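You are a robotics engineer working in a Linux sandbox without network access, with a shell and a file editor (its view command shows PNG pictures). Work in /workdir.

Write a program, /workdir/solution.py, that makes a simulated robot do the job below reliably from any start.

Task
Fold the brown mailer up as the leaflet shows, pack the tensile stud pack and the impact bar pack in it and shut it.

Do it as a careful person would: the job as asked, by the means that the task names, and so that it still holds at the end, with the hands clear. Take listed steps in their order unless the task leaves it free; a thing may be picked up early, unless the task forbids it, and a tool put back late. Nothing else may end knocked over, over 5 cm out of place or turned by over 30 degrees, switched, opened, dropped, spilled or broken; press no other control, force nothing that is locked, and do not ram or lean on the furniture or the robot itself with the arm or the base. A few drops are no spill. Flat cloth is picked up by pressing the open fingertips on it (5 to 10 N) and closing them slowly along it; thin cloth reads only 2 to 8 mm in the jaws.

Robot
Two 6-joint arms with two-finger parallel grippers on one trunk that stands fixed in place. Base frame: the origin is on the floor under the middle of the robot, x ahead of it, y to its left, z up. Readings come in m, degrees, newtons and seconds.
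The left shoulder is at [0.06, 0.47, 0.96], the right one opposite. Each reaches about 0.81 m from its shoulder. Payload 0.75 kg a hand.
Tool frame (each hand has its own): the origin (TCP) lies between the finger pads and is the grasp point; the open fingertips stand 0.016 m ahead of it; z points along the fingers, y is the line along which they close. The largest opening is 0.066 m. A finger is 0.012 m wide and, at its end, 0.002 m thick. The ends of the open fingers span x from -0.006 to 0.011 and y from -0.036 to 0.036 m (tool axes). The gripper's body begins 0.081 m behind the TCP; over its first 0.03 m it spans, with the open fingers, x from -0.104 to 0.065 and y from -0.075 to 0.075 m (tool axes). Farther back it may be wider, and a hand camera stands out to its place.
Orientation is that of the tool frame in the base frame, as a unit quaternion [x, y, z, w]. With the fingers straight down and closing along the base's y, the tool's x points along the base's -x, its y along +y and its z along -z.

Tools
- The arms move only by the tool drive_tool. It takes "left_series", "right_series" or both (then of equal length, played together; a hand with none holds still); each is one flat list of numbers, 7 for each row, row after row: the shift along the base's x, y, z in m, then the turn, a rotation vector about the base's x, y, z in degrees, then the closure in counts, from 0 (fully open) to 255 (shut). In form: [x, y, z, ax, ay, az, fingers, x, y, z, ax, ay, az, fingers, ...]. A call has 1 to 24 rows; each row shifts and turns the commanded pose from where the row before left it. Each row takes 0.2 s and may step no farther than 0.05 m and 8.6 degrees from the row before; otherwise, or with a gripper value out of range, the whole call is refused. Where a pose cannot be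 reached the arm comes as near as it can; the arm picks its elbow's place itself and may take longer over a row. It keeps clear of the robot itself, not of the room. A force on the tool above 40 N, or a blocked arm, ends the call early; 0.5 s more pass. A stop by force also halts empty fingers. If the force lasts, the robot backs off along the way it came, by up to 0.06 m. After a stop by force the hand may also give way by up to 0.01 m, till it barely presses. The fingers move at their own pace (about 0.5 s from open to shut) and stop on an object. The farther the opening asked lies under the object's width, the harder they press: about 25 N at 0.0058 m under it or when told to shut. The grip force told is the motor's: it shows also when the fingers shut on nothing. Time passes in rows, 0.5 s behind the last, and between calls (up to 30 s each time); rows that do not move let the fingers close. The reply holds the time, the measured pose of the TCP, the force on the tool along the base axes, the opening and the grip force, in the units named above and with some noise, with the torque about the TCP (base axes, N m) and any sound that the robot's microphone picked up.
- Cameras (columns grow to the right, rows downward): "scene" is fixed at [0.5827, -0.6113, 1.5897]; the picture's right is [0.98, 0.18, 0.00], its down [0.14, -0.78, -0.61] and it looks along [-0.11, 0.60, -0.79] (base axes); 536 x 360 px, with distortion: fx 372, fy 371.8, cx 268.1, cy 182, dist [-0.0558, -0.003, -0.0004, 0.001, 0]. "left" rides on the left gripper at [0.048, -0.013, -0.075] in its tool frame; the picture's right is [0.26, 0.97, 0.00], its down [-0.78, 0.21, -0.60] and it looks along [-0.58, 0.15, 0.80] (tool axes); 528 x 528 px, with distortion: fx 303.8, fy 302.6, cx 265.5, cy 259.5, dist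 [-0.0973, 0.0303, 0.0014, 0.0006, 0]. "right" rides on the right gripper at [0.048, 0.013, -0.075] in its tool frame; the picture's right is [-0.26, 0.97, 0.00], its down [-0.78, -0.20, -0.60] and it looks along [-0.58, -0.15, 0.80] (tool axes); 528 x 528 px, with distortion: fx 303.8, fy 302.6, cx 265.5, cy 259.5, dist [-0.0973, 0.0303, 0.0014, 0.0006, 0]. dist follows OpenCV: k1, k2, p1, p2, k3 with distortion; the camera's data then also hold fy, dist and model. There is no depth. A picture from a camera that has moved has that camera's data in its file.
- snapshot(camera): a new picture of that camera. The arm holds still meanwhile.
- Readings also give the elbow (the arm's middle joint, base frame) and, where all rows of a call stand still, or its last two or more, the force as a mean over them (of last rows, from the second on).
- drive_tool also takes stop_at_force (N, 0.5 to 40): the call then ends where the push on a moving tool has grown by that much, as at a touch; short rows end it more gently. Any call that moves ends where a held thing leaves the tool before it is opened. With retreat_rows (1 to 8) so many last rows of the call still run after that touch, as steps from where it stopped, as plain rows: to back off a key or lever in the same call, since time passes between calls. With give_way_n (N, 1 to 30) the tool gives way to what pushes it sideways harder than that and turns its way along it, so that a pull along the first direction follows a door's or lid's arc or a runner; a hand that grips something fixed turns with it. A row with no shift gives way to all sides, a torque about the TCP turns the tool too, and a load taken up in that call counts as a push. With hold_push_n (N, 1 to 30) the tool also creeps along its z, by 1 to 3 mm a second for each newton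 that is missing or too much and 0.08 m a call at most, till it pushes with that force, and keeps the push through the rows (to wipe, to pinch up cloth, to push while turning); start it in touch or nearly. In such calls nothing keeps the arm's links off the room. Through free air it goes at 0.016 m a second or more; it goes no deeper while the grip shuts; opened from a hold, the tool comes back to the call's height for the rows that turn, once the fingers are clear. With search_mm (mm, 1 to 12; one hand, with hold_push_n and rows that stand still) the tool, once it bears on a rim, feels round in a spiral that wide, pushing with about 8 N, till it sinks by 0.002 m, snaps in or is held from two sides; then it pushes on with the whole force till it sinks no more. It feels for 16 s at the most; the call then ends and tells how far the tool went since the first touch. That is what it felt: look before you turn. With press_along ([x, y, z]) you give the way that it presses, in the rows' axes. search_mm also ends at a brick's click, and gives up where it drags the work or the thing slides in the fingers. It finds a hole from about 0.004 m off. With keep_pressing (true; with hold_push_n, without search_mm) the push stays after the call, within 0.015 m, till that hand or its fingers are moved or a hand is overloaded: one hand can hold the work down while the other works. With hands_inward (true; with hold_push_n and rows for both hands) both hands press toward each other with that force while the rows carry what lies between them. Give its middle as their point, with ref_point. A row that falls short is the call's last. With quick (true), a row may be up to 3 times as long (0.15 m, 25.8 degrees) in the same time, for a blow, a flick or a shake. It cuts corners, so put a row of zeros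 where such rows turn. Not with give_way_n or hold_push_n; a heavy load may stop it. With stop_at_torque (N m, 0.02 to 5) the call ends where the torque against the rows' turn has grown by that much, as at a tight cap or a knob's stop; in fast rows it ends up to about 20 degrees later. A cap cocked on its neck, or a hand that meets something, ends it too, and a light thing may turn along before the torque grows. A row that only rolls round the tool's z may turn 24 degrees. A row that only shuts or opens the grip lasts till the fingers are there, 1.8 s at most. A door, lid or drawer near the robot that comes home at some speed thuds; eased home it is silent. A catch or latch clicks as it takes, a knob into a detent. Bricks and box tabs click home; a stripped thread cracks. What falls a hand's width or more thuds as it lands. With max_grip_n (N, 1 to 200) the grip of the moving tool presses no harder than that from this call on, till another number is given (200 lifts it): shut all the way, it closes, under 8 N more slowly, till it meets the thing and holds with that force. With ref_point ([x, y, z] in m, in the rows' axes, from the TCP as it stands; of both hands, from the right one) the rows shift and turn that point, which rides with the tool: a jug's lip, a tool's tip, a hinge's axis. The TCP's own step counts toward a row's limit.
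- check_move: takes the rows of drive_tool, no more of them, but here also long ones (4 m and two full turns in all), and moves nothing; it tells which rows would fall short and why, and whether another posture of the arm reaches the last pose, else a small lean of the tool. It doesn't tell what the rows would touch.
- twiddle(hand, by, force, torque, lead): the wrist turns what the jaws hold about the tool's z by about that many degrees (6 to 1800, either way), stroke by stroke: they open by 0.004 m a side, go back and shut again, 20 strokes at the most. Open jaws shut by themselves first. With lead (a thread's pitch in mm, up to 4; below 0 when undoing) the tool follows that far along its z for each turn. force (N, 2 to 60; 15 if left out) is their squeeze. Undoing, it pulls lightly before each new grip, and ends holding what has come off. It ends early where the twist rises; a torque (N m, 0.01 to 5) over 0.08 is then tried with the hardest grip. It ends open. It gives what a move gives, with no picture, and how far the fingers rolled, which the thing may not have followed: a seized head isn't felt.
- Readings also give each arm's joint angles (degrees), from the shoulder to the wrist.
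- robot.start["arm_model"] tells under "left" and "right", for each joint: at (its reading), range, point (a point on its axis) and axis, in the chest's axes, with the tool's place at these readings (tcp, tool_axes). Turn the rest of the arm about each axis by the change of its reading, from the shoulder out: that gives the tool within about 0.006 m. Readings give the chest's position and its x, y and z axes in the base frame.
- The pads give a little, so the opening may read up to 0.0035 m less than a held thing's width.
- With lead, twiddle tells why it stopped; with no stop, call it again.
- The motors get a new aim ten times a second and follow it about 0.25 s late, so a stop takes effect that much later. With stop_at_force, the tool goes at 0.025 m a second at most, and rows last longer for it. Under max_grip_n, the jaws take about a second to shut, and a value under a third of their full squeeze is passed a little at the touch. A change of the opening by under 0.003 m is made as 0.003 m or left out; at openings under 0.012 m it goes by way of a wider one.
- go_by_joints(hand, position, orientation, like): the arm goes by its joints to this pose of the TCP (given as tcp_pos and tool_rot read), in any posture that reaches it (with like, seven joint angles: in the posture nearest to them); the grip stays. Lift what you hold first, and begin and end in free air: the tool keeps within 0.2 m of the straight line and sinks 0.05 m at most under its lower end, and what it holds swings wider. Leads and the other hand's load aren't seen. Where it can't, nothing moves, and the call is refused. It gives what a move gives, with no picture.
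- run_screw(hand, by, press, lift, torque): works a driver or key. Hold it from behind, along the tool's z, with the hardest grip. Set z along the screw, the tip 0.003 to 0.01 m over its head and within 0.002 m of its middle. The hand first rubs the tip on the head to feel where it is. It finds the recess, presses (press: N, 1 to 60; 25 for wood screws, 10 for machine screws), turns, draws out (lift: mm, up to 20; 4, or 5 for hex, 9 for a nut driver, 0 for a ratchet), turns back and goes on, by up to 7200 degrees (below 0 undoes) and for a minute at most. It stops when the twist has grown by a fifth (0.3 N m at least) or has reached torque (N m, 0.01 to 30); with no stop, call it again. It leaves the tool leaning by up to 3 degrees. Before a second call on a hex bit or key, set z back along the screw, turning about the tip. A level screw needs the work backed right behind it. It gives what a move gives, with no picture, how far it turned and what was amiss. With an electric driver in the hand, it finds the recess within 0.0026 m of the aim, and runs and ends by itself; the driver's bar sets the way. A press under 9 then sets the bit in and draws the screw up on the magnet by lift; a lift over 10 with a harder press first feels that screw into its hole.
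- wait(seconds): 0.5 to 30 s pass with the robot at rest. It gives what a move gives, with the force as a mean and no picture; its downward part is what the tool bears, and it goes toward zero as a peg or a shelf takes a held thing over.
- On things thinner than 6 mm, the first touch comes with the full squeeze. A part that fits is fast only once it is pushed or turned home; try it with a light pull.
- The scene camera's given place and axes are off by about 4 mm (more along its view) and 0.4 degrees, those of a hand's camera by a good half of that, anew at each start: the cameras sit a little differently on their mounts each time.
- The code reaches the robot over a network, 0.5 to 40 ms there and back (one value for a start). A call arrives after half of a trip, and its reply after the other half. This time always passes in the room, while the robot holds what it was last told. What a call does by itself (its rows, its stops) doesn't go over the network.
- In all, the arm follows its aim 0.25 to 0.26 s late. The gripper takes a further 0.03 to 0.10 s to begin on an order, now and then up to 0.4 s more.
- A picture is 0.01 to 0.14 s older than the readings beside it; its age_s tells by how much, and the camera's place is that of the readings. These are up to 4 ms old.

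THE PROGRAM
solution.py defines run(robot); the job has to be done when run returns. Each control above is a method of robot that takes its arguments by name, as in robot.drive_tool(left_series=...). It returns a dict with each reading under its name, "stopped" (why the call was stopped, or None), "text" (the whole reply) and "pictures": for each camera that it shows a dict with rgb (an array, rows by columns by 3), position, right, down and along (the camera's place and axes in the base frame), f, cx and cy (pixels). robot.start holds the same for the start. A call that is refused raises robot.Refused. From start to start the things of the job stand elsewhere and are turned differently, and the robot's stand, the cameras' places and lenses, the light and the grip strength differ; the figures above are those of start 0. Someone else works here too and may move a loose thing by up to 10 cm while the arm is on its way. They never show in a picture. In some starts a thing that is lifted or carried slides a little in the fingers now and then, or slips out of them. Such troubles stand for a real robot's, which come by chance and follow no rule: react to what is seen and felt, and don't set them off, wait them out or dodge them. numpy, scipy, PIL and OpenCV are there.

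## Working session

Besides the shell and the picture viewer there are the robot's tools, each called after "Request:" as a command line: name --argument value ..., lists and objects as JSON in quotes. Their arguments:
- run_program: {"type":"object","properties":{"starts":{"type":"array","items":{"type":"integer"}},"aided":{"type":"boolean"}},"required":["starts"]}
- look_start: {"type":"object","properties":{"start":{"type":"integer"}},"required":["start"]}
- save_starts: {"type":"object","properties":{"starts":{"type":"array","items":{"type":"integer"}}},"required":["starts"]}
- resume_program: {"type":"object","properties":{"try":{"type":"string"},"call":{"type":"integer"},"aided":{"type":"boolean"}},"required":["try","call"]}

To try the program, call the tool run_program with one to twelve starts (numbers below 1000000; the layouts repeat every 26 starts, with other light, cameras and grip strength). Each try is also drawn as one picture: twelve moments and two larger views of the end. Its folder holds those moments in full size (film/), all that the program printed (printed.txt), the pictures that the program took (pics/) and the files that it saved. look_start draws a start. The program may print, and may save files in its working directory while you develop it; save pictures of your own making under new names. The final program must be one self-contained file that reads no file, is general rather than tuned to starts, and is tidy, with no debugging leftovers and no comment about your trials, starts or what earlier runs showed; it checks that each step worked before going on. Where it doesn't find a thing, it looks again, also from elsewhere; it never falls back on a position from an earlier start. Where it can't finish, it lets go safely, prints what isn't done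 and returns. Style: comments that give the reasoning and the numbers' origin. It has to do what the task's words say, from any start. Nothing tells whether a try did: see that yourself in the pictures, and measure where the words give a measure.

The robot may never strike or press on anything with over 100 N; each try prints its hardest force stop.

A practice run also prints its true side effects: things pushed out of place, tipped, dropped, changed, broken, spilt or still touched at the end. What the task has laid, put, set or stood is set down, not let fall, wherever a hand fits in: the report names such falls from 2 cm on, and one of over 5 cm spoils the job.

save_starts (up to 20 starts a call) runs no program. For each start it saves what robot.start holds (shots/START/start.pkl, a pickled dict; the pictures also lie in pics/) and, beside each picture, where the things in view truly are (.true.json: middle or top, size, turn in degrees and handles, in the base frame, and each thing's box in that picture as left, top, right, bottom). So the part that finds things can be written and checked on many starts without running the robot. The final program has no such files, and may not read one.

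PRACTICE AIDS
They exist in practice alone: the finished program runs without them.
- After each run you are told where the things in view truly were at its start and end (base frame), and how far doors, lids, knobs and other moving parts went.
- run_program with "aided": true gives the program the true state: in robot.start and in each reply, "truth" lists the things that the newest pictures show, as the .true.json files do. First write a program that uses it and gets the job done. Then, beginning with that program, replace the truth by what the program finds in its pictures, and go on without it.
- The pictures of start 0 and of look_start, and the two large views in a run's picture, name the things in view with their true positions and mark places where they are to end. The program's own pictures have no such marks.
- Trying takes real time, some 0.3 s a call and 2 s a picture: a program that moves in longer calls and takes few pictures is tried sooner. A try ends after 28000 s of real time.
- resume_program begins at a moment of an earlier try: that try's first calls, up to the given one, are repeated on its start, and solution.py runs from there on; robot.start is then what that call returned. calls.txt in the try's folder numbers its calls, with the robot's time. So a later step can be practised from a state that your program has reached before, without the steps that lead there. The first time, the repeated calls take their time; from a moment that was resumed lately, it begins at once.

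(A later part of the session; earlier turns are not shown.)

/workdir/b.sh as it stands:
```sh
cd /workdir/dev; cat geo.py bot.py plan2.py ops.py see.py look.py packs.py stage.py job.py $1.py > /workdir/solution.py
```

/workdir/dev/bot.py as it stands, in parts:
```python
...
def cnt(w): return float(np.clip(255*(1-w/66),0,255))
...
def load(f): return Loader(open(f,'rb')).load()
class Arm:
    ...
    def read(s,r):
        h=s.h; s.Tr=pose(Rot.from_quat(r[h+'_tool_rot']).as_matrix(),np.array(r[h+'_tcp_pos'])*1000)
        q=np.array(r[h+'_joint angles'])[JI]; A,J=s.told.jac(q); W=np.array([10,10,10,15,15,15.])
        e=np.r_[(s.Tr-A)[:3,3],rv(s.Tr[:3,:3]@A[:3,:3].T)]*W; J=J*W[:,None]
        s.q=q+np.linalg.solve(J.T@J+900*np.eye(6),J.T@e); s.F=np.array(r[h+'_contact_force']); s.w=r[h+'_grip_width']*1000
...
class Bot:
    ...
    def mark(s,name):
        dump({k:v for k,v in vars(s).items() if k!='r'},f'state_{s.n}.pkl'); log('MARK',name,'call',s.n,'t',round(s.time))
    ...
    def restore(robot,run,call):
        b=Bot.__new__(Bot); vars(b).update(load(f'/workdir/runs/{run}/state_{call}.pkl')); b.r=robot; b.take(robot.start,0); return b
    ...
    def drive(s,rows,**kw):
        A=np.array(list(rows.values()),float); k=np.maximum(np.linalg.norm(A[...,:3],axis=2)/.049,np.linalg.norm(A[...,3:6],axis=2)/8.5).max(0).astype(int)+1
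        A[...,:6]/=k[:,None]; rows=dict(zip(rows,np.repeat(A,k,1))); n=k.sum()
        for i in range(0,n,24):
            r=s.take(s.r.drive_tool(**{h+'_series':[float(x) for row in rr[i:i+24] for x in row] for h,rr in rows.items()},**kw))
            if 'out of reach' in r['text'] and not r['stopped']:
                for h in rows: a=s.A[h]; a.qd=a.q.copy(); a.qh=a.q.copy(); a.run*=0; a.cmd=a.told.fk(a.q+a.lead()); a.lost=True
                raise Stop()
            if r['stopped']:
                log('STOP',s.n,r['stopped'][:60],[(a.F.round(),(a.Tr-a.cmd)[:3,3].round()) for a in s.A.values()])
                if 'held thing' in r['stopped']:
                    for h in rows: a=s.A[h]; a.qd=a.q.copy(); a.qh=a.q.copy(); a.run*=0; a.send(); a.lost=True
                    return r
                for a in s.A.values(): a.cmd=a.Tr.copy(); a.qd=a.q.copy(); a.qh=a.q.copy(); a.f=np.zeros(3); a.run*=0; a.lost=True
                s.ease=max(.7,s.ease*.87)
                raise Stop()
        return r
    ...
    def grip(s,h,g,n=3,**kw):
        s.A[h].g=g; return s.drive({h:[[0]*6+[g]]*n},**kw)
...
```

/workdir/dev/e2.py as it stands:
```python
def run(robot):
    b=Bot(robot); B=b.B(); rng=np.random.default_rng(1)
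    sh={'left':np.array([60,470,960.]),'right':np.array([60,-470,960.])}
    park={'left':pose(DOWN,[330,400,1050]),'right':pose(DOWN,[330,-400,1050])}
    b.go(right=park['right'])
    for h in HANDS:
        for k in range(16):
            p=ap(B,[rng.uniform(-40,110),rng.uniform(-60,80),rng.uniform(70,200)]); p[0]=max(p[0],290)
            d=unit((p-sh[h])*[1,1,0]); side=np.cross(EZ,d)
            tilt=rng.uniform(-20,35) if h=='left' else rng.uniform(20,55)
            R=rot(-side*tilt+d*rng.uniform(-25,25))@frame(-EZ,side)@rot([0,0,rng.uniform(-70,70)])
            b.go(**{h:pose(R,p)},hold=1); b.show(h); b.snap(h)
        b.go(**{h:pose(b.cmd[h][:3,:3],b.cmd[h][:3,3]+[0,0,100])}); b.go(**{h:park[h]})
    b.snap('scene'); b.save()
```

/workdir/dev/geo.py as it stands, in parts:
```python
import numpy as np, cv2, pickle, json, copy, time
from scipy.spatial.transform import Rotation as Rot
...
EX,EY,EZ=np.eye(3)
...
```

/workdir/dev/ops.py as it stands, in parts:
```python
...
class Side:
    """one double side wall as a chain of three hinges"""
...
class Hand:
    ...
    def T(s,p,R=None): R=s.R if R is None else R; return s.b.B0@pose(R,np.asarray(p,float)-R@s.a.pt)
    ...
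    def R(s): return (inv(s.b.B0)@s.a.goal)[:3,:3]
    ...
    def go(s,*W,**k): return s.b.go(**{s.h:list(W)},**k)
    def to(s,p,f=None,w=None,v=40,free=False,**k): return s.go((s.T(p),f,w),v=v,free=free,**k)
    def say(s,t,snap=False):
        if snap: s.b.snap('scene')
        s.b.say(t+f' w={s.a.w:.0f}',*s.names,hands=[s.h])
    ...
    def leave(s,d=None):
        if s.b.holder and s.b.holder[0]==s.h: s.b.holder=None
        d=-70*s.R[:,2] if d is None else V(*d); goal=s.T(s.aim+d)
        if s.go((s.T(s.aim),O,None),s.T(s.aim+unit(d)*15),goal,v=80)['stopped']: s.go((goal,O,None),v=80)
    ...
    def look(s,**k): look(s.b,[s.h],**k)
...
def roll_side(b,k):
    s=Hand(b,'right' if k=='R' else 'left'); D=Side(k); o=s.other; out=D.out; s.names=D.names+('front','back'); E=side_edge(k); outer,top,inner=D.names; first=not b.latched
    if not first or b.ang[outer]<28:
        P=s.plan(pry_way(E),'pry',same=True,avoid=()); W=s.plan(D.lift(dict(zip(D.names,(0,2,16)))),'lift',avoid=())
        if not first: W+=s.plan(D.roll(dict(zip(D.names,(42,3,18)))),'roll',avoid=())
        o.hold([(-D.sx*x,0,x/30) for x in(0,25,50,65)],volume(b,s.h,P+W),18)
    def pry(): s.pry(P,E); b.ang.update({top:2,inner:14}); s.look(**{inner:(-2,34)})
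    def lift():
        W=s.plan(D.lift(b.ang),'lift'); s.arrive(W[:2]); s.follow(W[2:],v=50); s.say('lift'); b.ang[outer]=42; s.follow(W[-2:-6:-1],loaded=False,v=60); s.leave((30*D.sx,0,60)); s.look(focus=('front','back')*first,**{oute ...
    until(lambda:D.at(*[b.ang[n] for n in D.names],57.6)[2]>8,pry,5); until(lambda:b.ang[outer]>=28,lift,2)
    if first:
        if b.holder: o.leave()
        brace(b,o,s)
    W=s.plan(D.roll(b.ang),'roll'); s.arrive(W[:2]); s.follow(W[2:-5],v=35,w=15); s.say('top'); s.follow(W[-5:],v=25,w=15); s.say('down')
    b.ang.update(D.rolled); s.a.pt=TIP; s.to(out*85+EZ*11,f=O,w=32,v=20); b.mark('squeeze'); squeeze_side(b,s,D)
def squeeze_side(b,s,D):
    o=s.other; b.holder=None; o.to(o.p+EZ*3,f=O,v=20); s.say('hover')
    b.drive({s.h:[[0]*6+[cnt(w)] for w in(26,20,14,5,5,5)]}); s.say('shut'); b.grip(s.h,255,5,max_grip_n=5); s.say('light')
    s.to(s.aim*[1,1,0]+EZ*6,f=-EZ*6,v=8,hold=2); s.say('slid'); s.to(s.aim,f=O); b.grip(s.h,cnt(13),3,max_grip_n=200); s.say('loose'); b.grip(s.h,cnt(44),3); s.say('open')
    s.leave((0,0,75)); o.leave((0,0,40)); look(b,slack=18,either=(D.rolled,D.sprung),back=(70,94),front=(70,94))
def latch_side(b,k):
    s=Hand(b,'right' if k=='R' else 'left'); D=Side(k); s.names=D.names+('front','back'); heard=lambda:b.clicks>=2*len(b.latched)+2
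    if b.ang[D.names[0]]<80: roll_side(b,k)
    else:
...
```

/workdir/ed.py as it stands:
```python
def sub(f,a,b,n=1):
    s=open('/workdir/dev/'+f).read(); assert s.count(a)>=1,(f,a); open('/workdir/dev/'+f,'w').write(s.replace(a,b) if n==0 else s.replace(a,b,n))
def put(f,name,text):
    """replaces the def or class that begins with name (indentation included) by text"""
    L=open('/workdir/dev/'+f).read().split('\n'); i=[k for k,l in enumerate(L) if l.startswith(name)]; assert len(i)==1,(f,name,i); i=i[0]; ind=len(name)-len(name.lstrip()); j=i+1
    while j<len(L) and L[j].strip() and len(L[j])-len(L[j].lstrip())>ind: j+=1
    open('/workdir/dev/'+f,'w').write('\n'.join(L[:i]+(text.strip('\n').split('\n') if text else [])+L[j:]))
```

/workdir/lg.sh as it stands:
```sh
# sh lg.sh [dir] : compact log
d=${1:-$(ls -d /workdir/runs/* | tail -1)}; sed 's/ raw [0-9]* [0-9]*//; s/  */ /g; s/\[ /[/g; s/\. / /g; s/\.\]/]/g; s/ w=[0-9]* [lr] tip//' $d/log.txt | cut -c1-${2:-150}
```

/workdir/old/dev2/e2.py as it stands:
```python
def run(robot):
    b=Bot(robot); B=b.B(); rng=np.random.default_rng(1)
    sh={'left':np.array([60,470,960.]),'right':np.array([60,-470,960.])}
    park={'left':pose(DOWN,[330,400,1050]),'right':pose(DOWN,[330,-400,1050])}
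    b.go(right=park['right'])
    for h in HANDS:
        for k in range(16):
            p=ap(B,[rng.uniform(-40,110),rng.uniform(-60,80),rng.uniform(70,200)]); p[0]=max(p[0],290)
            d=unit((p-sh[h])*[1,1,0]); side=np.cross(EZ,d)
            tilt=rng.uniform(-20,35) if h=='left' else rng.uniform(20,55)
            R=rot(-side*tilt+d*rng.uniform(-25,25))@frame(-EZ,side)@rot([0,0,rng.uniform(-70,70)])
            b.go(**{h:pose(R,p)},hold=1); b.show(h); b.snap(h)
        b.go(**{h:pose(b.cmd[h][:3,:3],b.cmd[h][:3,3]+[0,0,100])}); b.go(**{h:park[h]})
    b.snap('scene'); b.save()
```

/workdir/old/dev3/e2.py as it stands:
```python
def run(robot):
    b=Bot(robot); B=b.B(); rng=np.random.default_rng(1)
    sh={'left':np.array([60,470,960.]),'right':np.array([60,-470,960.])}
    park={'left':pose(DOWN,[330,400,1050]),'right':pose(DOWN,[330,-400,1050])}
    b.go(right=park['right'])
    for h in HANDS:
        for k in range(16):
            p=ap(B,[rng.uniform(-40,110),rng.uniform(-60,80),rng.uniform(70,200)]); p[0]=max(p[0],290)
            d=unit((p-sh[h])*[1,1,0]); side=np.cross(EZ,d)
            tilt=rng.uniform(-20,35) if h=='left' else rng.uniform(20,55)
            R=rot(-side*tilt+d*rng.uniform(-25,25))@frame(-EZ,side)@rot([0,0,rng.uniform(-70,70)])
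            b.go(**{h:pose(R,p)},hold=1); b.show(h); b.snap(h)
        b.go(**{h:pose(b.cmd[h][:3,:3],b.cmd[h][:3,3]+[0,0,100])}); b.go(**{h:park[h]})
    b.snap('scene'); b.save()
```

```bash
cd /workdir; cat > /tmp/p.py <<'EOF'
exec(open('/workdir/ed.py').read())
put('ops.py','def squeeze_side(','''def squeeze_side(b,s,D):
    o=s.other; b.holder=None; o.to(o.p+EZ*3,f=O,v=20); s.say('hover')
    for f in(7.5,11,18):
        r=b.grip(s.h,255,8,max_grip_n=f); s.say(f'shut {r[s.h+"_grip_force"]} {s.a.w:.1f}')
        if s.a.w<10.5: break
    s.to(s.aim*[1,1,0]+EZ*6,f=-EZ*6,v=8,hold=2); s.say('slid'); b.grip(s.h,cnt(13),3,max_grip_n=200); s.say('loose'); s.to(s.p,f=O); b.grip(s.h,cnt(44),3); s.say('open')
    s.leave((0,0,75)); o.leave((0,0,40)); look(b,slack=18,either=(D.rolled,D.sprung),back=(70,94),front=(70,94))
''')
EOF
python3 /tmp/p.py; cat > dev/e57.py <<'EOF'
def main(robot):
    b=Bot.restore(robot,'095_start38',463); s=Hand(b,'right'); D=Side('R'); s.names=D.names; globals()['look']=lambda *a,**k:0; squeeze_side(b,s,D)
EOF
sh b.sh e57; python3 -c "import solution"
```

```text
(no output)
```

Request:
resume_program --try "095_start38" --call 463 --aided true

```text
start 38: the program ran to its end; ended at 887 s after 10 calls; force stops 0; side effects: none; picture: runs/096_start38/film.png
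truly, at the start (base frame, m): brown mailer middle [0.276, 0.062, 0.741], turned -38.0 degrees; tensile stud pack middle [0.641, -0.17, 0.756], turned -107.0 degrees; brown mailer inside top [0.278, 0.066, 0.743], turned -38.0 degrees; impact bar pack middle [0.549, -0.141, 0.756], turned -107.0 degrees; brown mailer right front ear middle [0.318, -0.083, 0.741], turned to -0.0 degrees (shut 90.0, open 0.0); brown mailer right inner wall middle [0.429, -0.056, 0.741], turned to 0.0 degrees (shut 90.0, open 0.0); brown mailer back wall middle [0.332, 0.135, 0.741], turned to -0.0 degrees (shut 90.0, open 0.0); brown mailer right wall top middle [0.403, -0.036, 0.741], turned to 0.0 degrees (shut 90.0, open 0.0); brown mailer left outer wall middle [0.175, 0.141, 0.741], turned to 0.0 degrees (shut 90.0, open 0.0); brown mailer left back ear middle [0.234, 0.208, 0.741], turned to 0.0 degrees (shut 90.0, open 0.0); brown mailer front wall middle [0.221, -0.009, 0.741], turned to 0.0 degrees (shut 90.0, open 0.0); brown mailer right outer wall middle [0.377, -0.016, 0.741], turned to 0.0 degrees (shut 90.0, open 0.0); brown mailer left wall top middle [0.149, 0.161, 0.741], turned to 0.0 degrees (shut 90.0, open 0.0); dispatch board middle [0.595, -0.155, 0.744], turned -107.0 degrees; brown mailer left front ear middle [0.124, 0.066, 0.741], turned to -0.0 degrees (shut 90.0, open 0.0); brown mailer lid middle [0.386, 0.205, 0.741], turned to -0.0 degrees (shut 90.0, open 0.0)
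truly, at the end (base frame, m): brown mailer middle [0.364, 0.068, 0.741], turned -84.0 degrees; tensile stud pack middle [0.606, -0.214, 0.756], turned -122.0 degrees; brown mailer inside top [0.368, 0.068, 0.743], turned -84.0 degrees; impact bar pack middle [0.55, -0.141, 0.756], turned -107.0 degrees; brown mailer right wall top middle [0.374, -0.027, 0.802], turned to 71.0 degrees (shut 90.0, open 0.0); brown mailer right inner wall middle [0.374, -0.021, 0.774], turned to 103.4 degrees (shut 90.0, open 0.0); brown mailer left front ear middle [0.318, 0.155, 0.771], turned to 96.4 degrees (shut 90.0, open 0.0); brown mailer left back ear middle [0.392, 0.166, 0.773], turned to 91.7 degrees (shut 90.0, open 0.0); brown mailer right outer wall middle [0.375, -0.03, 0.771], turned to 89.5 degrees (shut 90.0, open 0.0); brown mailer right front ear middle [0.339, -0.03, 0.771], turned to 89.5 degrees (shut 90.0, open 0.0); brown mailer right back ear middle [0.412, -0.023, 0.773], turned to 89.5 degrees (shut 90.0, open 0.0); brown mailer left lid wing middle [0.444, 0.186, 0.857], turned to -0.9 degrees (shut 90.0, open 0.0); brown mailer right lid wing middle [0.467, -0.03, 0.857], turned to 0.6 degrees (shut 90.0, open 0.0); brown mailer left outer wall middle [0.35, 0.195, 0.742], turned to 0.8 degrees (shut 90.0, open 0.0); brown mailer front wall middle [0.301, 0.061, 0.771], turned to 86.5 degrees (shut 90.0, open 0.0); brown mailer lid middle [0.455, 0.078, 0.856], turned to -15.4 degrees (shut 90.0, open 0.0)
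truly, parts that move: brown mailer right front ear turns from 90 (shut) to 0 (open) degrees: -0 at the start, -0 to 90.9 on the way, 89.5 at the end; brown mailer right inner wall turns from 90 (shut) to 0 (open) degrees: 0 at the start, -0.1 to 103.5 on the way, 103.4 at the end; brown mailer back wall turns from 90 (shut) to 0 (open) degrees: -0 at the start, -0 to 89 on the way, 83.1 at the end; brown mailer right wall top turns from 90 (shut) to 0 (open) degrees: 0 at the start, -0.1 to 98.3 on the way, 71 at the end; brown mailer left outer wall turns from 90 (shut) to 0 (open) degrees: 0 at the start, 0 to 1.2 on the way, 0.8 at the end; brown mailer left back ear turns from 90 (shut) to 0 (open) degrees: 0 at the start, 0 to 93.7 on the way, 91.7 at the end; brown mailer front wall turns from 90 (shut) to 0 (open) degrees: 0 at the start, 0 to 89.4 on the way, 86.5 at the end; brown mailer right outer wall turns from 90 (shut) to 0 (open) degrees: 0 at the start, 0 to 90.4 on the way, 89.5 at the end
```

```bash
cd /workdir; sh lg.sh "" 190 | grep -vE 'off aim|glance|^plan' | sed 's/ err [^P]*P / P /; s/outer/o/; s/inner/i/' | head -80
```

```text
464 hover [84 -0.2 13.3] P [2.2 -2 5.9] box [-2 1 1] -84.0 0 oR=88.9 topR=98.2 iR=58.0
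465 shut 6.8 25.7 [84.2 -0.9 13.5] P [1.9 -1.6 5.9] box [-4 1 1] -85.0 0 oR=89.0 topR=97.6 iR=63.0
466 shut 8.5 25.0 [84.1 -0.8 13.4] P [3 -2.5 6.4] box [-5 1 1] -85.0 0 oR=89.0 topR=95.6 iR=65.6
467 shut 15.0 20.3 [84.1 -0.2 14.6] P [3.4 -3 6.5] box [-7 1 1] -84.0 0 oR=88.9 topR=83.9 iR=82.4
468 slid [84.2 0.9 13.3] P [1.7 -1.7 -4.1] box [-8 1 -0] -84.0 0 oR=89.0 topR=79.0 iR=89.8
469 loose [84.6 1.3 13.6] P [1.5 -1.7 -3.5] box [-10 1 1] -84.0 0 oR=89.4 topR=71.7 iR=102.0
471 open [82 1.1 19.6] P [2 -1.5 5 ] box [-12 1 -0] -84.0 0 oR=89.5 topR=71.0 iR=103.4
```

```bash
cd /workdir; cat > /tmp/p.py <<'EOF'
exec(open('/workdir/ed.py').read())
put('ops.py','def squeeze_side(','''def squeeze_side(b,s,D):
    o=s.other; b.holder=None; b.go(**{o.h:[(o.T(o.p+EZ*3),O,None)],s.h:[(s.T(s.aim),-EZ*3,None)]},v=20,free=False); s.say('hover')
    def say(t,r): s.say(f'{t} {r[s.h+"_grip_force"]} {s.a.w:.1f}')
    say('shut',b.drive({s.h:[[0]*6+[cnt(w)] for w in(20,4.5,4.5)]}))
    say('load',s.to(s.aim*[1,1,0]+EZ*7,f=-EZ*8,v=20))
    say('8',b.grip(s.h,cnt(7.6),3))
    say('slid',s.to(s.aim*[1,1,0]+EZ*4,f=-EZ*8,v=8))
    say('11',b.grip(s.h,cnt(13),3)); s.to(s.p,f=O); b.grip(s.h,cnt(44),3); s.say('open')
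    s.leave((0,0,75)); o.leave((0,0,40)); look(b,slack=18,either=(D.rolled,D.sprung),back=(70,94),front=(70,94))
''')
EOF
python3 /tmp/p.py; sh b.sh e57; python3 -c "import solution"
```

```text
(no output)
```

Request:
resume_program --try "095_start38" --call 463 --aided true

```text
start 38: the program ran to its end; ended at 882 s after 10 calls; force stops 0; side effects: none; picture: runs/097_start38/film.png
truly, at the start (base frame, m): brown mailer middle [0.276, 0.062, 0.741], turned -38.0 degrees; tensile stud pack middle [0.641, -0.17, 0.756], turned -107.0 degrees; brown mailer inside top [0.278, 0.066, 0.743], turned -38.0 degrees; impact bar pack middle [0.549, -0.141, 0.756], turned -107.0 degrees; brown mailer right front ear middle [0.318, -0.083, 0.741], turned to -0.0 degrees (shut 90.0, open 0.0); brown mailer right inner wall middle [0.429, -0.056, 0.741], turned to 0.0 degrees (shut 90.0, open 0.0); brown mailer back wall middle [0.332, 0.135, 0.741], turned to -0.0 degrees (shut 90.0, open 0.0); brown mailer right wall top middle [0.403, -0.036, 0.741], turned to 0.0 degrees (shut 90.0, open 0.0); brown mailer left outer wall middle [0.175, 0.141, 0.741], turned to 0.0 degrees (shut 90.0, open 0.0); brown mailer left back ear middle [0.234, 0.208, 0.741], turned to 0.0 degrees (shut 90.0, open 0.0); brown mailer front wall middle [0.221, -0.009, 0.741], turned to 0.0 degrees (shut 90.0, open 0.0); brown mailer right outer wall middle [0.377, -0.016, 0.741], turned to 0.0 degrees (shut 90.0, open 0.0); brown mailer left wall top middle [0.149, 0.161, 0.741], turned to 0.0 degrees (shut 90.0, open 0.0); dispatch board middle [0.595, -0.155, 0.744], turned -107.0 degrees; brown mailer left front ear middle [0.124, 0.066, 0.741], turned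 to -0.0 degrees (shut 90.0, open 0.0); brown mailer lid middle [0.386, 0.205, 0.741], turned to -0.0 degrees (shut 90.0, open 0.0)
truly, at the end (base frame, m): brown mailer middle [0.363, 0.066, 0.741], turned -85.0 degrees; tensile stud pack middle [0.606, -0.214, 0.756], turned -122.0 degrees; brown mailer inside top [0.367, 0.066, 0.743], turned -85.0 degrees; impact bar pack middle [0.55, -0.141, 0.756], turned -107.0 degrees; brown mailer right wall top middle [0.372, -0.029, 0.801], turned to 76.3 degrees (shut 90.0, open 0.0); brown mailer right inner wall middle [0.372, -0.025, 0.773], turned to 102.8 degrees (shut 90.0, open 0.0); brown mailer right outer wall middle [0.372, -0.032, 0.771], turned to 89.6 degrees (shut 90.0, open 0.0); brown mailer right front ear middle [0.336, -0.032, 0.771], turned to 89.5 degrees (shut 90.0, open 0.0); brown mailer left front ear middle [0.319, 0.155, 0.771], turned to 95.4 degrees (shut 90.0, open 0.0); brown mailer left back ear middle [0.392, 0.164, 0.773], turned to 89.9 degrees (shut 90.0, open 0.0); brown mailer right back ear middle [0.409, -0.025, 0.773], turned to 89.6 degrees (shut 90.0, open 0.0); brown mailer left lid wing middle [0.444, 0.183, 0.857], turned to -0.9 degrees (shut 90.0, open 0.0); brown mailer right lid wing middle [0.463, -0.034, 0.857], turned to 0.6 degrees (shut 90.0, open 0.0); brown mailer left outer wall middle [0.352, 0.193, 0.742], turned to 0.0 degrees (shut 90.0, open 0.0); brown mailer lid middle [0.453, 0.074, 0.856], turned to -15.2 degrees (shut 90.0, open 0.0); brown mailer front wall middle [0.3, 0.06, 0.771], turned to 86.2 degrees (shut 90.0, open 0.0)
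truly, parts that move: brown mailer right front ear turns from 90 (shut) to 0 (open) degrees: -0 at the start, -0 to 89.6 on the way, 89.5 at the end; brown mailer right inner wall turns from 90 (shut) to 0 (open) degrees: 0 at the start, 0 to 109.4 on the way, 102.8 at the end; brown mailer back wall turns from 90 (shut) to 0 (open) degrees: -0 at the start, -0 to 89 on the way, 83.5 at the end; brown mailer right wall top turns from 90 (shut) to 0 (open) degrees: 0 at the start, 0 to 98.2 on the way, 76.3 at the end; brown mailer left outer wall turns from 90 (shut) to 0 (open) degrees: 0 at the start, 0 to 0.3 on the way, 0 at the end; brown mailer left back ear turns from 90 (shut) to 0 (open) degrees: 0 at the start, 0 to 93.1 on the way, 89.9 at the end; brown mailer front wall turns from 90 (shut) to 0 (open) degrees: 0 at the start, 0 to 89.4 on the way, 86.2 at the end; brown mailer right outer wall turns from 90 (shut) to 0 (open) degrees: 0 at the start, 0 to 89.9 on the way, 89.6 at the end
```

```bash
cd /workdir; sh lg.sh "" 190 | grep -vE 'off aim|glance|^plan' | sed 's/ err [^P]*P / P /; s/outer/o/; s/inner/i/' | head -80
```

```text
464 hover [84.3 -1.6 11.7] P [4.1 -3.4 6.2] box [-1 -0 1] -85.0 0 oR=88.9 topR=98.2 iR=57.3
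465 shut 9.8 9.7 [85.1 -1.2 12.5] P [3.5 -3.3 7 ] box [-11 0 -0] -85.0 0 oR=89.9 topR=69.3 iR=109.4
466 load 0.0 31.9 [88.1 -3.1 3.4] P [2.6 -2.6 3.1] box [-11 0 -0] -85.0 0 oR=89.8 topR=69.4 iR=109.4
467 8 14.3 8.6 [87.4 -3.3 3.6] P [2.2 -2 1.2] box [-10 0 1] -85.0 0 oR=89.9 topR=72.2 iR=107.9
468 slid 13.6 8.5 [87.4 -3.4 3.6] P [0.4 -0.4 -1.4] box [-10 0 1] -85.0 0 oR=89.9 topR=72.3 iR=107.8
469 11 0.0 12.1 [87.5 -3.1 3.3] P [0.6 -0.6 -0.8] box [-10 0 -0] -85.0 0 oR=89.7 topR=75.8 iR=103.9
471 open [85.2 -4.6 4.9] P [3.3 -2.2 4.4] box [-10 0 -0] -85.0 0 oR=89.6 topR=76.3 iR=102.8
```

```bash
cd /workdir; cat > /tmp/p.py <<'EOF'
exec(open('/workdir/ed.py').read())
put('ops.py','def squeeze_side(','''def squeeze_side(b,s,D):
    o=s.other; b.holder=None; o.to(o.p+EZ*3,f=O,v=20); s.say('hover')
    def say(t,r): s.say(f'{t} {r[s.h+"_grip_force"]} {s.a.w:.1f}')
    say('shut',b.grip(s.h,cnt(4.5),4))
    say('8',b.grip(s.h,cnt(7.6),3))
    say('load',s.to(s.p-EZ*2,f=-EZ*8,v=20))
    say('load',s.to(s.p-EZ*3,f=-EZ*13,v=20))
    say('load',s.to(s.p-EZ*3,f=-EZ*17,v=20))
    say('11',b.grip(s.h,cnt(13),3)); s.to(s.p,f=O); b.grip(s.h,cnt(44),3); s.say('open')
    s.leave((0,0,75)); o.leave((0,0,40)); look(b,slack=18,either=(D.rolled,D.sprung),back=(70,94),front=(70,94))
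''')
EOF
python3 /tmp/p.py; sh b.sh e57; python3 -c "import solution"
```

```text
(no output)
```

Request:
resume_program --try "095_start38" --call 463 --aided true

```text
start 38: the program ran to its end; ended at 878 s after 7 calls; force stops 0; side effects: none; picture: runs/098_start38/film.png
truly, at the start (base frame, m): brown mailer middle [0.276, 0.062, 0.741], turned -38.0 degrees; tensile stud pack middle [0.641, -0.17, 0.756], turned -107.0 degrees; brown mailer inside top [0.278, 0.066, 0.743], turned -38.0 degrees; impact bar pack middle [0.549, -0.141, 0.756], turned -107.0 degrees; brown mailer right front ear middle [0.318, -0.083, 0.741], turned to -0.0 degrees (shut 90.0, open 0.0); brown mailer right inner wall middle [0.429, -0.056, 0.741], turned to 0.0 degrees (shut 90.0, open 0.0); brown mailer back wall middle [0.332, 0.135, 0.741], turned to -0.0 degrees (shut 90.0, open 0.0); brown mailer right wall top middle [0.403, -0.036, 0.741], turned to 0.0 degrees (shut 90.0, open 0.0); brown mailer left outer wall middle [0.175, 0.141, 0.741], turned to 0.0 degrees (shut 90.0, open 0.0); brown mailer left back ear middle [0.234, 0.208, 0.741], turned to 0.0 degrees (shut 90.0, open 0.0); brown mailer front wall middle [0.221, -0.009, 0.741], turned to 0.0 degrees (shut 90.0, open 0.0); brown mailer right outer wall middle [0.377, -0.016, 0.741], turned to 0.0 degrees (shut 90.0, open 0.0); brown mailer left wall top middle [0.149, 0.161, 0.741], turned to 0.0 degrees (shut 90.0, open 0.0); dispatch board middle [0.595, -0.155, 0.744], turned -107.0 degrees; brown mailer left front ear middle [0.124, 0.066, 0.741], turned to -0.0 degrees (shut 90.0, open 0.0); brown mailer lid middle [0.386, 0.205, 0.741], turned to -0.0 degrees (shut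 90.0, open 0.0)
truly, at the end (base frame, m): brown mailer middle [0.362, 0.069, 0.741], turned -85.0 degrees; tensile stud pack middle [0.606, -0.214, 0.756], turned -122.0 degrees; brown mailer inside top [0.366, 0.069, 0.743], turned -85.0 degrees; impact bar pack middle [0.55, -0.141, 0.756], turned -107.0 degrees; brown mailer right outer wall middle [0.37, -0.029, 0.771], turned to 89.7 degrees (shut 90.0, open 0.0); brown mailer right inner wall middle [0.37, -0.022, 0.773], turned to 104.3 degrees (shut 90.0, open 0.0); brown mailer right wall top middle [0.37, -0.026, 0.801], turned to 74.7 degrees (shut 90.0, open 0.0); brown mailer right front ear middle [0.335, -0.029, 0.771], turned to 89.5 degrees (shut 90.0, open 0.0); brown mailer right back ear middle [0.408, -0.023, 0.773], turned to 89.6 degrees (shut 90.0, open 0.0); brown mailer left front ear middle [0.318, 0.158, 0.771], turned to 95.0 degrees (shut 90.0, open 0.0); brown mailer left back ear middle [0.391, 0.166, 0.773], turned to 91.7 degrees (shut 90.0, open 0.0); brown mailer left outer wall middle [0.35, 0.196, 0.742], turned to 0.3 degrees (shut 90.0, open 0.0); brown mailer left wall top middle [0.347, 0.229, 0.742], turned to -0.0 degrees (shut 90.0, open 0.0); brown mailer front wall middle [0.299, 0.063, 0.771], turned to 87.1 degrees (shut 90.0, open 0.0); brown mailer back wall middle [0.426, 0.074, 0.771], turned to 83.5 degrees (shut 90.0, open 0.0); brown mailer left lid wing middle [0.443, 0.185, 0.857], turned to -0.9 degrees (shut 90.0, open 0.0)
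truly, parts that move: brown mailer right front ear turns from 90 (shut) to 0 (open) degrees: -0 at the start, -0 to 89.6 on the way, 89.5 at the end; brown mailer right inner wall turns from 90 (shut) to 0 (open) degrees: 0 at the start, 0 to 108.1 on the way, 104.3 at the end; brown mailer back wall turns from 90 (shut) to 0 (open) degrees: -0 at the start, -0 to 89 on the way, 83.5 at the end; brown mailer right wall top turns from 90 (shut) to 0 (open) degrees: 0 at the start, 0 to 98.2 on the way, 74.7 at the end; brown mailer left outer wall turns from 90 (shut) to 0 (open) degrees: 0 at the start, 0 to 0.5 on the way, 0.3 at the end; brown mailer left back ear turns from 90 (shut) to 0 (open) degrees: 0 at the start, 0 to 93.1 on the way, 91.7 at the end; brown mailer front wall turns from 90 (shut) to 0 (open) degrees: 0 at the start, 0 to 89.4 on the way, 87.1 at the end; brown mailer right outer wall turns from 90 (shut) to 0 (open) degrees: 0 at the start, 0 to 89.9 on the way, 89.7 at the end
```

```bash
cd /workdir; sh lg.sh "" 190 | grep -vE 'off aim|glance|^plan' | sed 's/ err [^P]*P / P /; s/outer/o/; s/inner/i/' | head -80
```

```text
464 hover [84.1 -0.2 13.3] P [2.3 -2.1 6 ] box [-2 1 -0] -84.0 0 oR=88.9 topR=98.2 iR=57.8
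465 shut 23.1 8.5 [84 0.7 16.2] P [1.8 -1.6 1.9] box [-13 1 1] -84.0 0 oR=89.9 topR=72.1 iR=108.1
466 8 22.7 8.5 [84.1 0.5 16.3] P [1.7 -1.5 1.7] box [-13 1 1] -84.0 0 oR=89.9 topR=72.2 iR=108.0
467 load 22.7 8.5 [83.3 -2 15.4] P [4.5 -3.6 3 ] box [-14 -1 1] -85.0 1 oR=89.9 topR=72.3 iR=107.9
468 load 23.0 8.5 [83.9 -2.3 14.2] P [2.3 -2.5 -5 ] box [-14 -1 1] -85.0 0 oR=89.9 topR=72.8 iR=107.4
469 load 22.6 8.5 [83.9 -2.3 14 ] P [2 -2.1 -10.5] box [-14 -1 1] -85.0 0 oR=89.9 topR=73.1 iR=107.0
 ODD 470 ["right hand out of reach, approached as far as the arm can: row 1 (row 1: the arm can't take that pose from this posture; short by 0.0 m and 4.0 degrees)"]
STOPPED line 1185, in main line 637, in squeeze_side line 229, in grip line 189, in drive
```

```bash
cd /workdir; grep -h 'out of reach' runs/0[7-9]*/log.txt | cut -c1-220; tail -3 runs/098_start38/calls.txt | cut -c1-400; cat /tmp/e2.py | head -20; cat > /tmp/e3.py <<'EOF'
exec(open('/workdir/dev/off.py').read())
b=Bot.__new__(Bot); vars(b).update(load('/workdir/runs/095_start38/state_463.pkl')); print(b.R.q,b.R.qd,b.R.qc,b.R.ch.lim)
EOF
cd /tmp; python3 /tmp/e3.py
```

```text
  ODD 33 ["left hand out of reach, approached as far as the arm can: row 16 (row 16: the arm would meet the robot's body; short by 0.006 m and 3.0 degrees)"]
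  ODD 20 ["left hand out of reach, approached as far as the arm can: row 2 (row 2: the arm would meet the robot's body; short by 0.003 m and 4.0 degrees)"]
  ODD 21 ["left hand out of reach, approached as far as the arm can: row 15 (row 15: the arm would meet the robot's body; short by 0.003 m and 3.0 degrees)"]
  ODD 35 ["left hand out of reach, approached as far as the arm can: row 11 (row 11: the arm would meet the robot's body; short by 0.012 m and 1.0 degrees)"]
  ODD 37 ['left hand out of reach, approached as far as the arm can: row 1 (row 1: joint 4 at its end (1 is at the shoulder); short by 0.003 m and 5.0 degrees)']
  ODD 23 ["left hand out of reach, approached as far as the arm can: row 5 (row 5: the arm would meet the robot's body; short by 0.001 m and 5.0 degrees)"]
  ODD 470 ["right hand out of reach, approached as far as the arm can: row 1 (row 1: the arm can't take that pose from this posture; short by 0.0 m and 4.0 degrees)"]
468 875.6 s drive_tool
469 876.3 s drive_tool
470 877.9 s drive_tool
exec(open('/workdir/dev/off.py').read())
def restored(run,call):
    b=Bot.__new__(Bot); vars(b).update(load(f'/workdir/runs/{run}/state_{call}.pkl')); return b
b=restored('092_start42',515); b.B0=place(345,125,-94)
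W=plan(b,'right',ear_way(b,'fearR'),'f',avoid=()); show(W[2:8])
b=restored('092_start38',403); t=(73,66)
W=plan(b,'left',brace_way(-1,[(*t,70,0),(*t,9,0),(*t,0,4),(87,87,0,10)]),'b',same=True); show(W); print([w.w for w in W])
D=Side('R'); W=plan(b,'right',D.roll(dict(zip(D.names,(52,37,69)))),'r',avoid=()); show(W); W=plan(b,'right',D.leaving(),'r',avoid=(),same=True); show(W)
[ 60.57  44.56  80.54 -19.6   44.33  70.2 ] [ 60.75  45.    80.16 -20.47  44.88  70.55] [ 60.8   42.67  79.98 -20.31  44.59  70.51] [[-175.  175.]
 [-104.   70.]
 [   2.  178.]
 [-175.  175.]
 [-105.  126.]
 [-175.  175.]]
```

```bash
cd /workdir; cat > /tmp/p.py <<'EOF'
exec(open('/workdir/ed.py').read())
put('ops.py','def squeeze_side(','''def squeeze_side(b,s,D):
    o=s.other; b.holder=None; o.to(o.p+EZ*3,f=O,v=20); b.grip(s.h,cnt(4.5),3); s.say('shut'); low=s.aim*[1,1,0]+EZ*5
    s.to(s.aim-EZ*3,f=-EZ*7,v=20); b.grip(s.h,cnt(15),2); s.say('loose'); s.to(low,f=-EZ*2,v=20); b.grip(s.h,cnt(7),3); s.say('again'); b.grip(s.h,cnt(15),2); s.to(low+EZ*4,f=O,w=44); s.say('open')
    s.leave((0,0,75)); o.leave((0,0,40)); look(b,slack=18,either=(D.rolled,D.sprung),back=(70,94),front=(70,94))
''')
sub('ops.py',"b.mark('squeeze'); ","")
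sub('bot.py',"if 'out of reach' in r['text'] and not r['stopped']:","short=re.findall(r\"([^:]*); short by ([\\d.]+) m and ([\\d.]+) deg\",r['text'])\n            if 'out of reach' in r['text'] and not r['stopped'] and not(short and all('posture' in t and float(m)<.004 and float(d)<7 for t,m,d in short)):")
sub('geo.py',"import numpy as np, cv2,","import re, numpy as np, cv2,")
EOF
python3 /tmp/p.py; sh b.sh e57; python3 -c "import solution"
```

```text
(no output)
```

Request:
resume_program --try "095_start38" --call 463 --aided true

```text
start 38: the program ran to its end; ended at 882 s after 10 calls; force stops 0; side effects: none; picture: runs/099_start38/film.png
truly, at the start (base frame, m): brown mailer middle [0.276, 0.062, 0.741], turned -38.0 degrees; tensile stud pack middle [0.641, -0.17, 0.756], turned -107.0 degrees; brown mailer inside top [0.278, 0.066, 0.743], turned -38.0 degrees; impact bar pack middle [0.549, -0.141, 0.756], turned -107.0 degrees; brown mailer right front ear middle [0.318, -0.083, 0.741], turned to -0.0 degrees (shut 90.0, open 0.0); brown mailer right inner wall middle [0.429, -0.056, 0.741], turned to 0.0 degrees (shut 90.0, open 0.0); brown mailer back wall middle [0.332, 0.135, 0.741], turned to -0.0 degrees (shut 90.0, open 0.0); brown mailer right wall top middle [0.403, -0.036, 0.741], turned to 0.0 degrees (shut 90.0, open 0.0); brown mailer left outer wall middle [0.175, 0.141, 0.741], turned to 0.0 degrees (shut 90.0, open 0.0); brown mailer left back ear middle [0.234, 0.208, 0.741], turned to 0.0 degrees (shut 90.0, open 0.0); brown mailer front wall middle [0.221, -0.009, 0.741], turned to 0.0 degrees (shut 90.0, open 0.0); brown mailer right outer wall middle [0.377, -0.016, 0.741], turned to 0.0 degrees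 (shut 90.0, open 0.0); brown mailer left wall top middle [0.149, 0.161, 0.741], turned to 0.0 degrees (shut 90.0, open 0.0); dispatch board middle [0.595, -0.155, 0.744], turned -107.0 degrees; brown mailer left front ear middle [0.124, 0.066, 0.741], turned to -0.0 degrees (shut 90.0, open 0.0); brown mailer lid middle [0.386, 0.205, 0.741], turned to -0.0 degrees (shut 90.0, open 0.0)
truly, at the end (base frame, m): brown mailer middle [0.364, 0.07, 0.741], turned -84.0 degrees; tensile stud pack middle [0.606, -0.214, 0.756], turned -122.0 degrees; brown mailer inside top [0.368, 0.071, 0.743], turned -84.0 degrees; impact bar pack middle [0.55, -0.141, 0.756], turned -107.0 degrees; brown mailer right wall top middle [0.373, -0.024, 0.801], turned to 77.6 degrees (shut 90.0, open 0.0); brown mailer right inner wall middle [0.373, -0.021, 0.773], turned to 101.6 degrees (shut 90.0, open 0.0); brown mailer right outer wall middle [0.374, -0.028, 0.771], turned to 89.6 degrees (shut 90.0, open 0.0); brown mailer left front ear middle [0.318, 0.158, 0.772], turned to 95.5 degrees (shut 90.0, open 0.0); brown mailer left back ear middle [0.392, 0.168, 0.773], turned to 91.6 degrees (shut 90.0, open 0.0); brown mailer right front ear middle [0.337, -0.028, 0.772], turned to 89.5 degrees (shut 90.0, open 0.0); brown mailer right back ear middle [0.411, -0.021, 0.773], turned to 89.5 degrees (shut 90.0, open 0.0); brown mailer right lid wing middle [0.465, -0.029, 0.857], turned to 0.6 degrees (shut 90.0, open 0.0); brown mailer left lid wing middle [0.443, 0.188, 0.857], turned to -0.9 degrees (shut 90.0, open 0.0); brown mailer left outer wall middle [0.351, 0.198, 0.742], turned to 0.3 degrees (shut 90.0, open 0.0); brown mailer lid middle [0.454, 0.079, 0.856], turned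 to -15.4 degrees (shut 90.0, open 0.0); brown mailer front wall middle [0.3, 0.064, 0.771], turned to 84.8 degrees (shut 90.0, open 0.0)
truly, parts that move: brown mailer right front ear turns from 90 (shut) to 0 (open) degrees: -0 at the start, -0 to 89.6 on the way, 89.5 at the end; brown mailer right inner wall turns from 90 (shut) to 0 (open) degrees: 0 at the start, 0 to 108.4 on the way, 101.6 at the end; brown mailer back wall turns from 90 (shut) to 0 (open) degrees: -0 at the start, -0 to 89 on the way, 83.6 at the end; brown mailer right wall top turns from 90 (shut) to 0 (open) degrees: 0 at the start, 0 to 98.2 on the way, 77.6 at the end; brown mailer left outer wall turns from 90 (shut) to 0 (open) degrees: 0 at the start, 0 to 0.5 on the way, 0.3 at the end; brown mailer left back ear turns from 90 (shut) to 0 (open) degrees: 0 at the start, 0 to 93.1 on the way, 91.6 at the end; brown mailer front wall turns from 90 (shut) to 0 (open) degrees: 0 at the start, 0 to 89.4 on the way, 84.8 at the end; brown mailer right outer wall turns from 90 (shut) to 0 (open) degrees: 0 at the start, 0 to 89.9 on the way, 89.6 at the end
```

```bash
cd /workdir; sh lg.sh "" 190 | grep -vE 'off aim|glance|^plan' | sed 's/ err [^P]*P / P /; s/outer/o/; s/inner/i/' | head -80
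```

```text
465 shut [84 0.7 16.1] P [2 -1.9 3.3] box [-13 1 1] -84.0 0 oR=89.9 topR=71.8 iR=108.4
467 loose [83.3 0.9 14.8] P [1.8 -1.7 -4.5] box [-12 0 -0] -84.0 0 oR=89.7 topR=75.4 iR=103.7
469 again [86.1 -2.3 3.6] P [3.8 -3.1 5.8] box [-11 0 -0] -84.0 0 oR=89.7 topR=77.2 iR=103.1
471 open [86 -1.2 9.6] P [3.6 -3.2 6.9] box [-14 2 -0] -84.0 0 oR=89.6 topR=77.6 iR=101.6
```

```bash
cd /workdir; sh b.sh e50; python3 -c "import solution"; mkdir -p old/dev4; cp dev/*.py old/dev4
```

```text
(no output)
```

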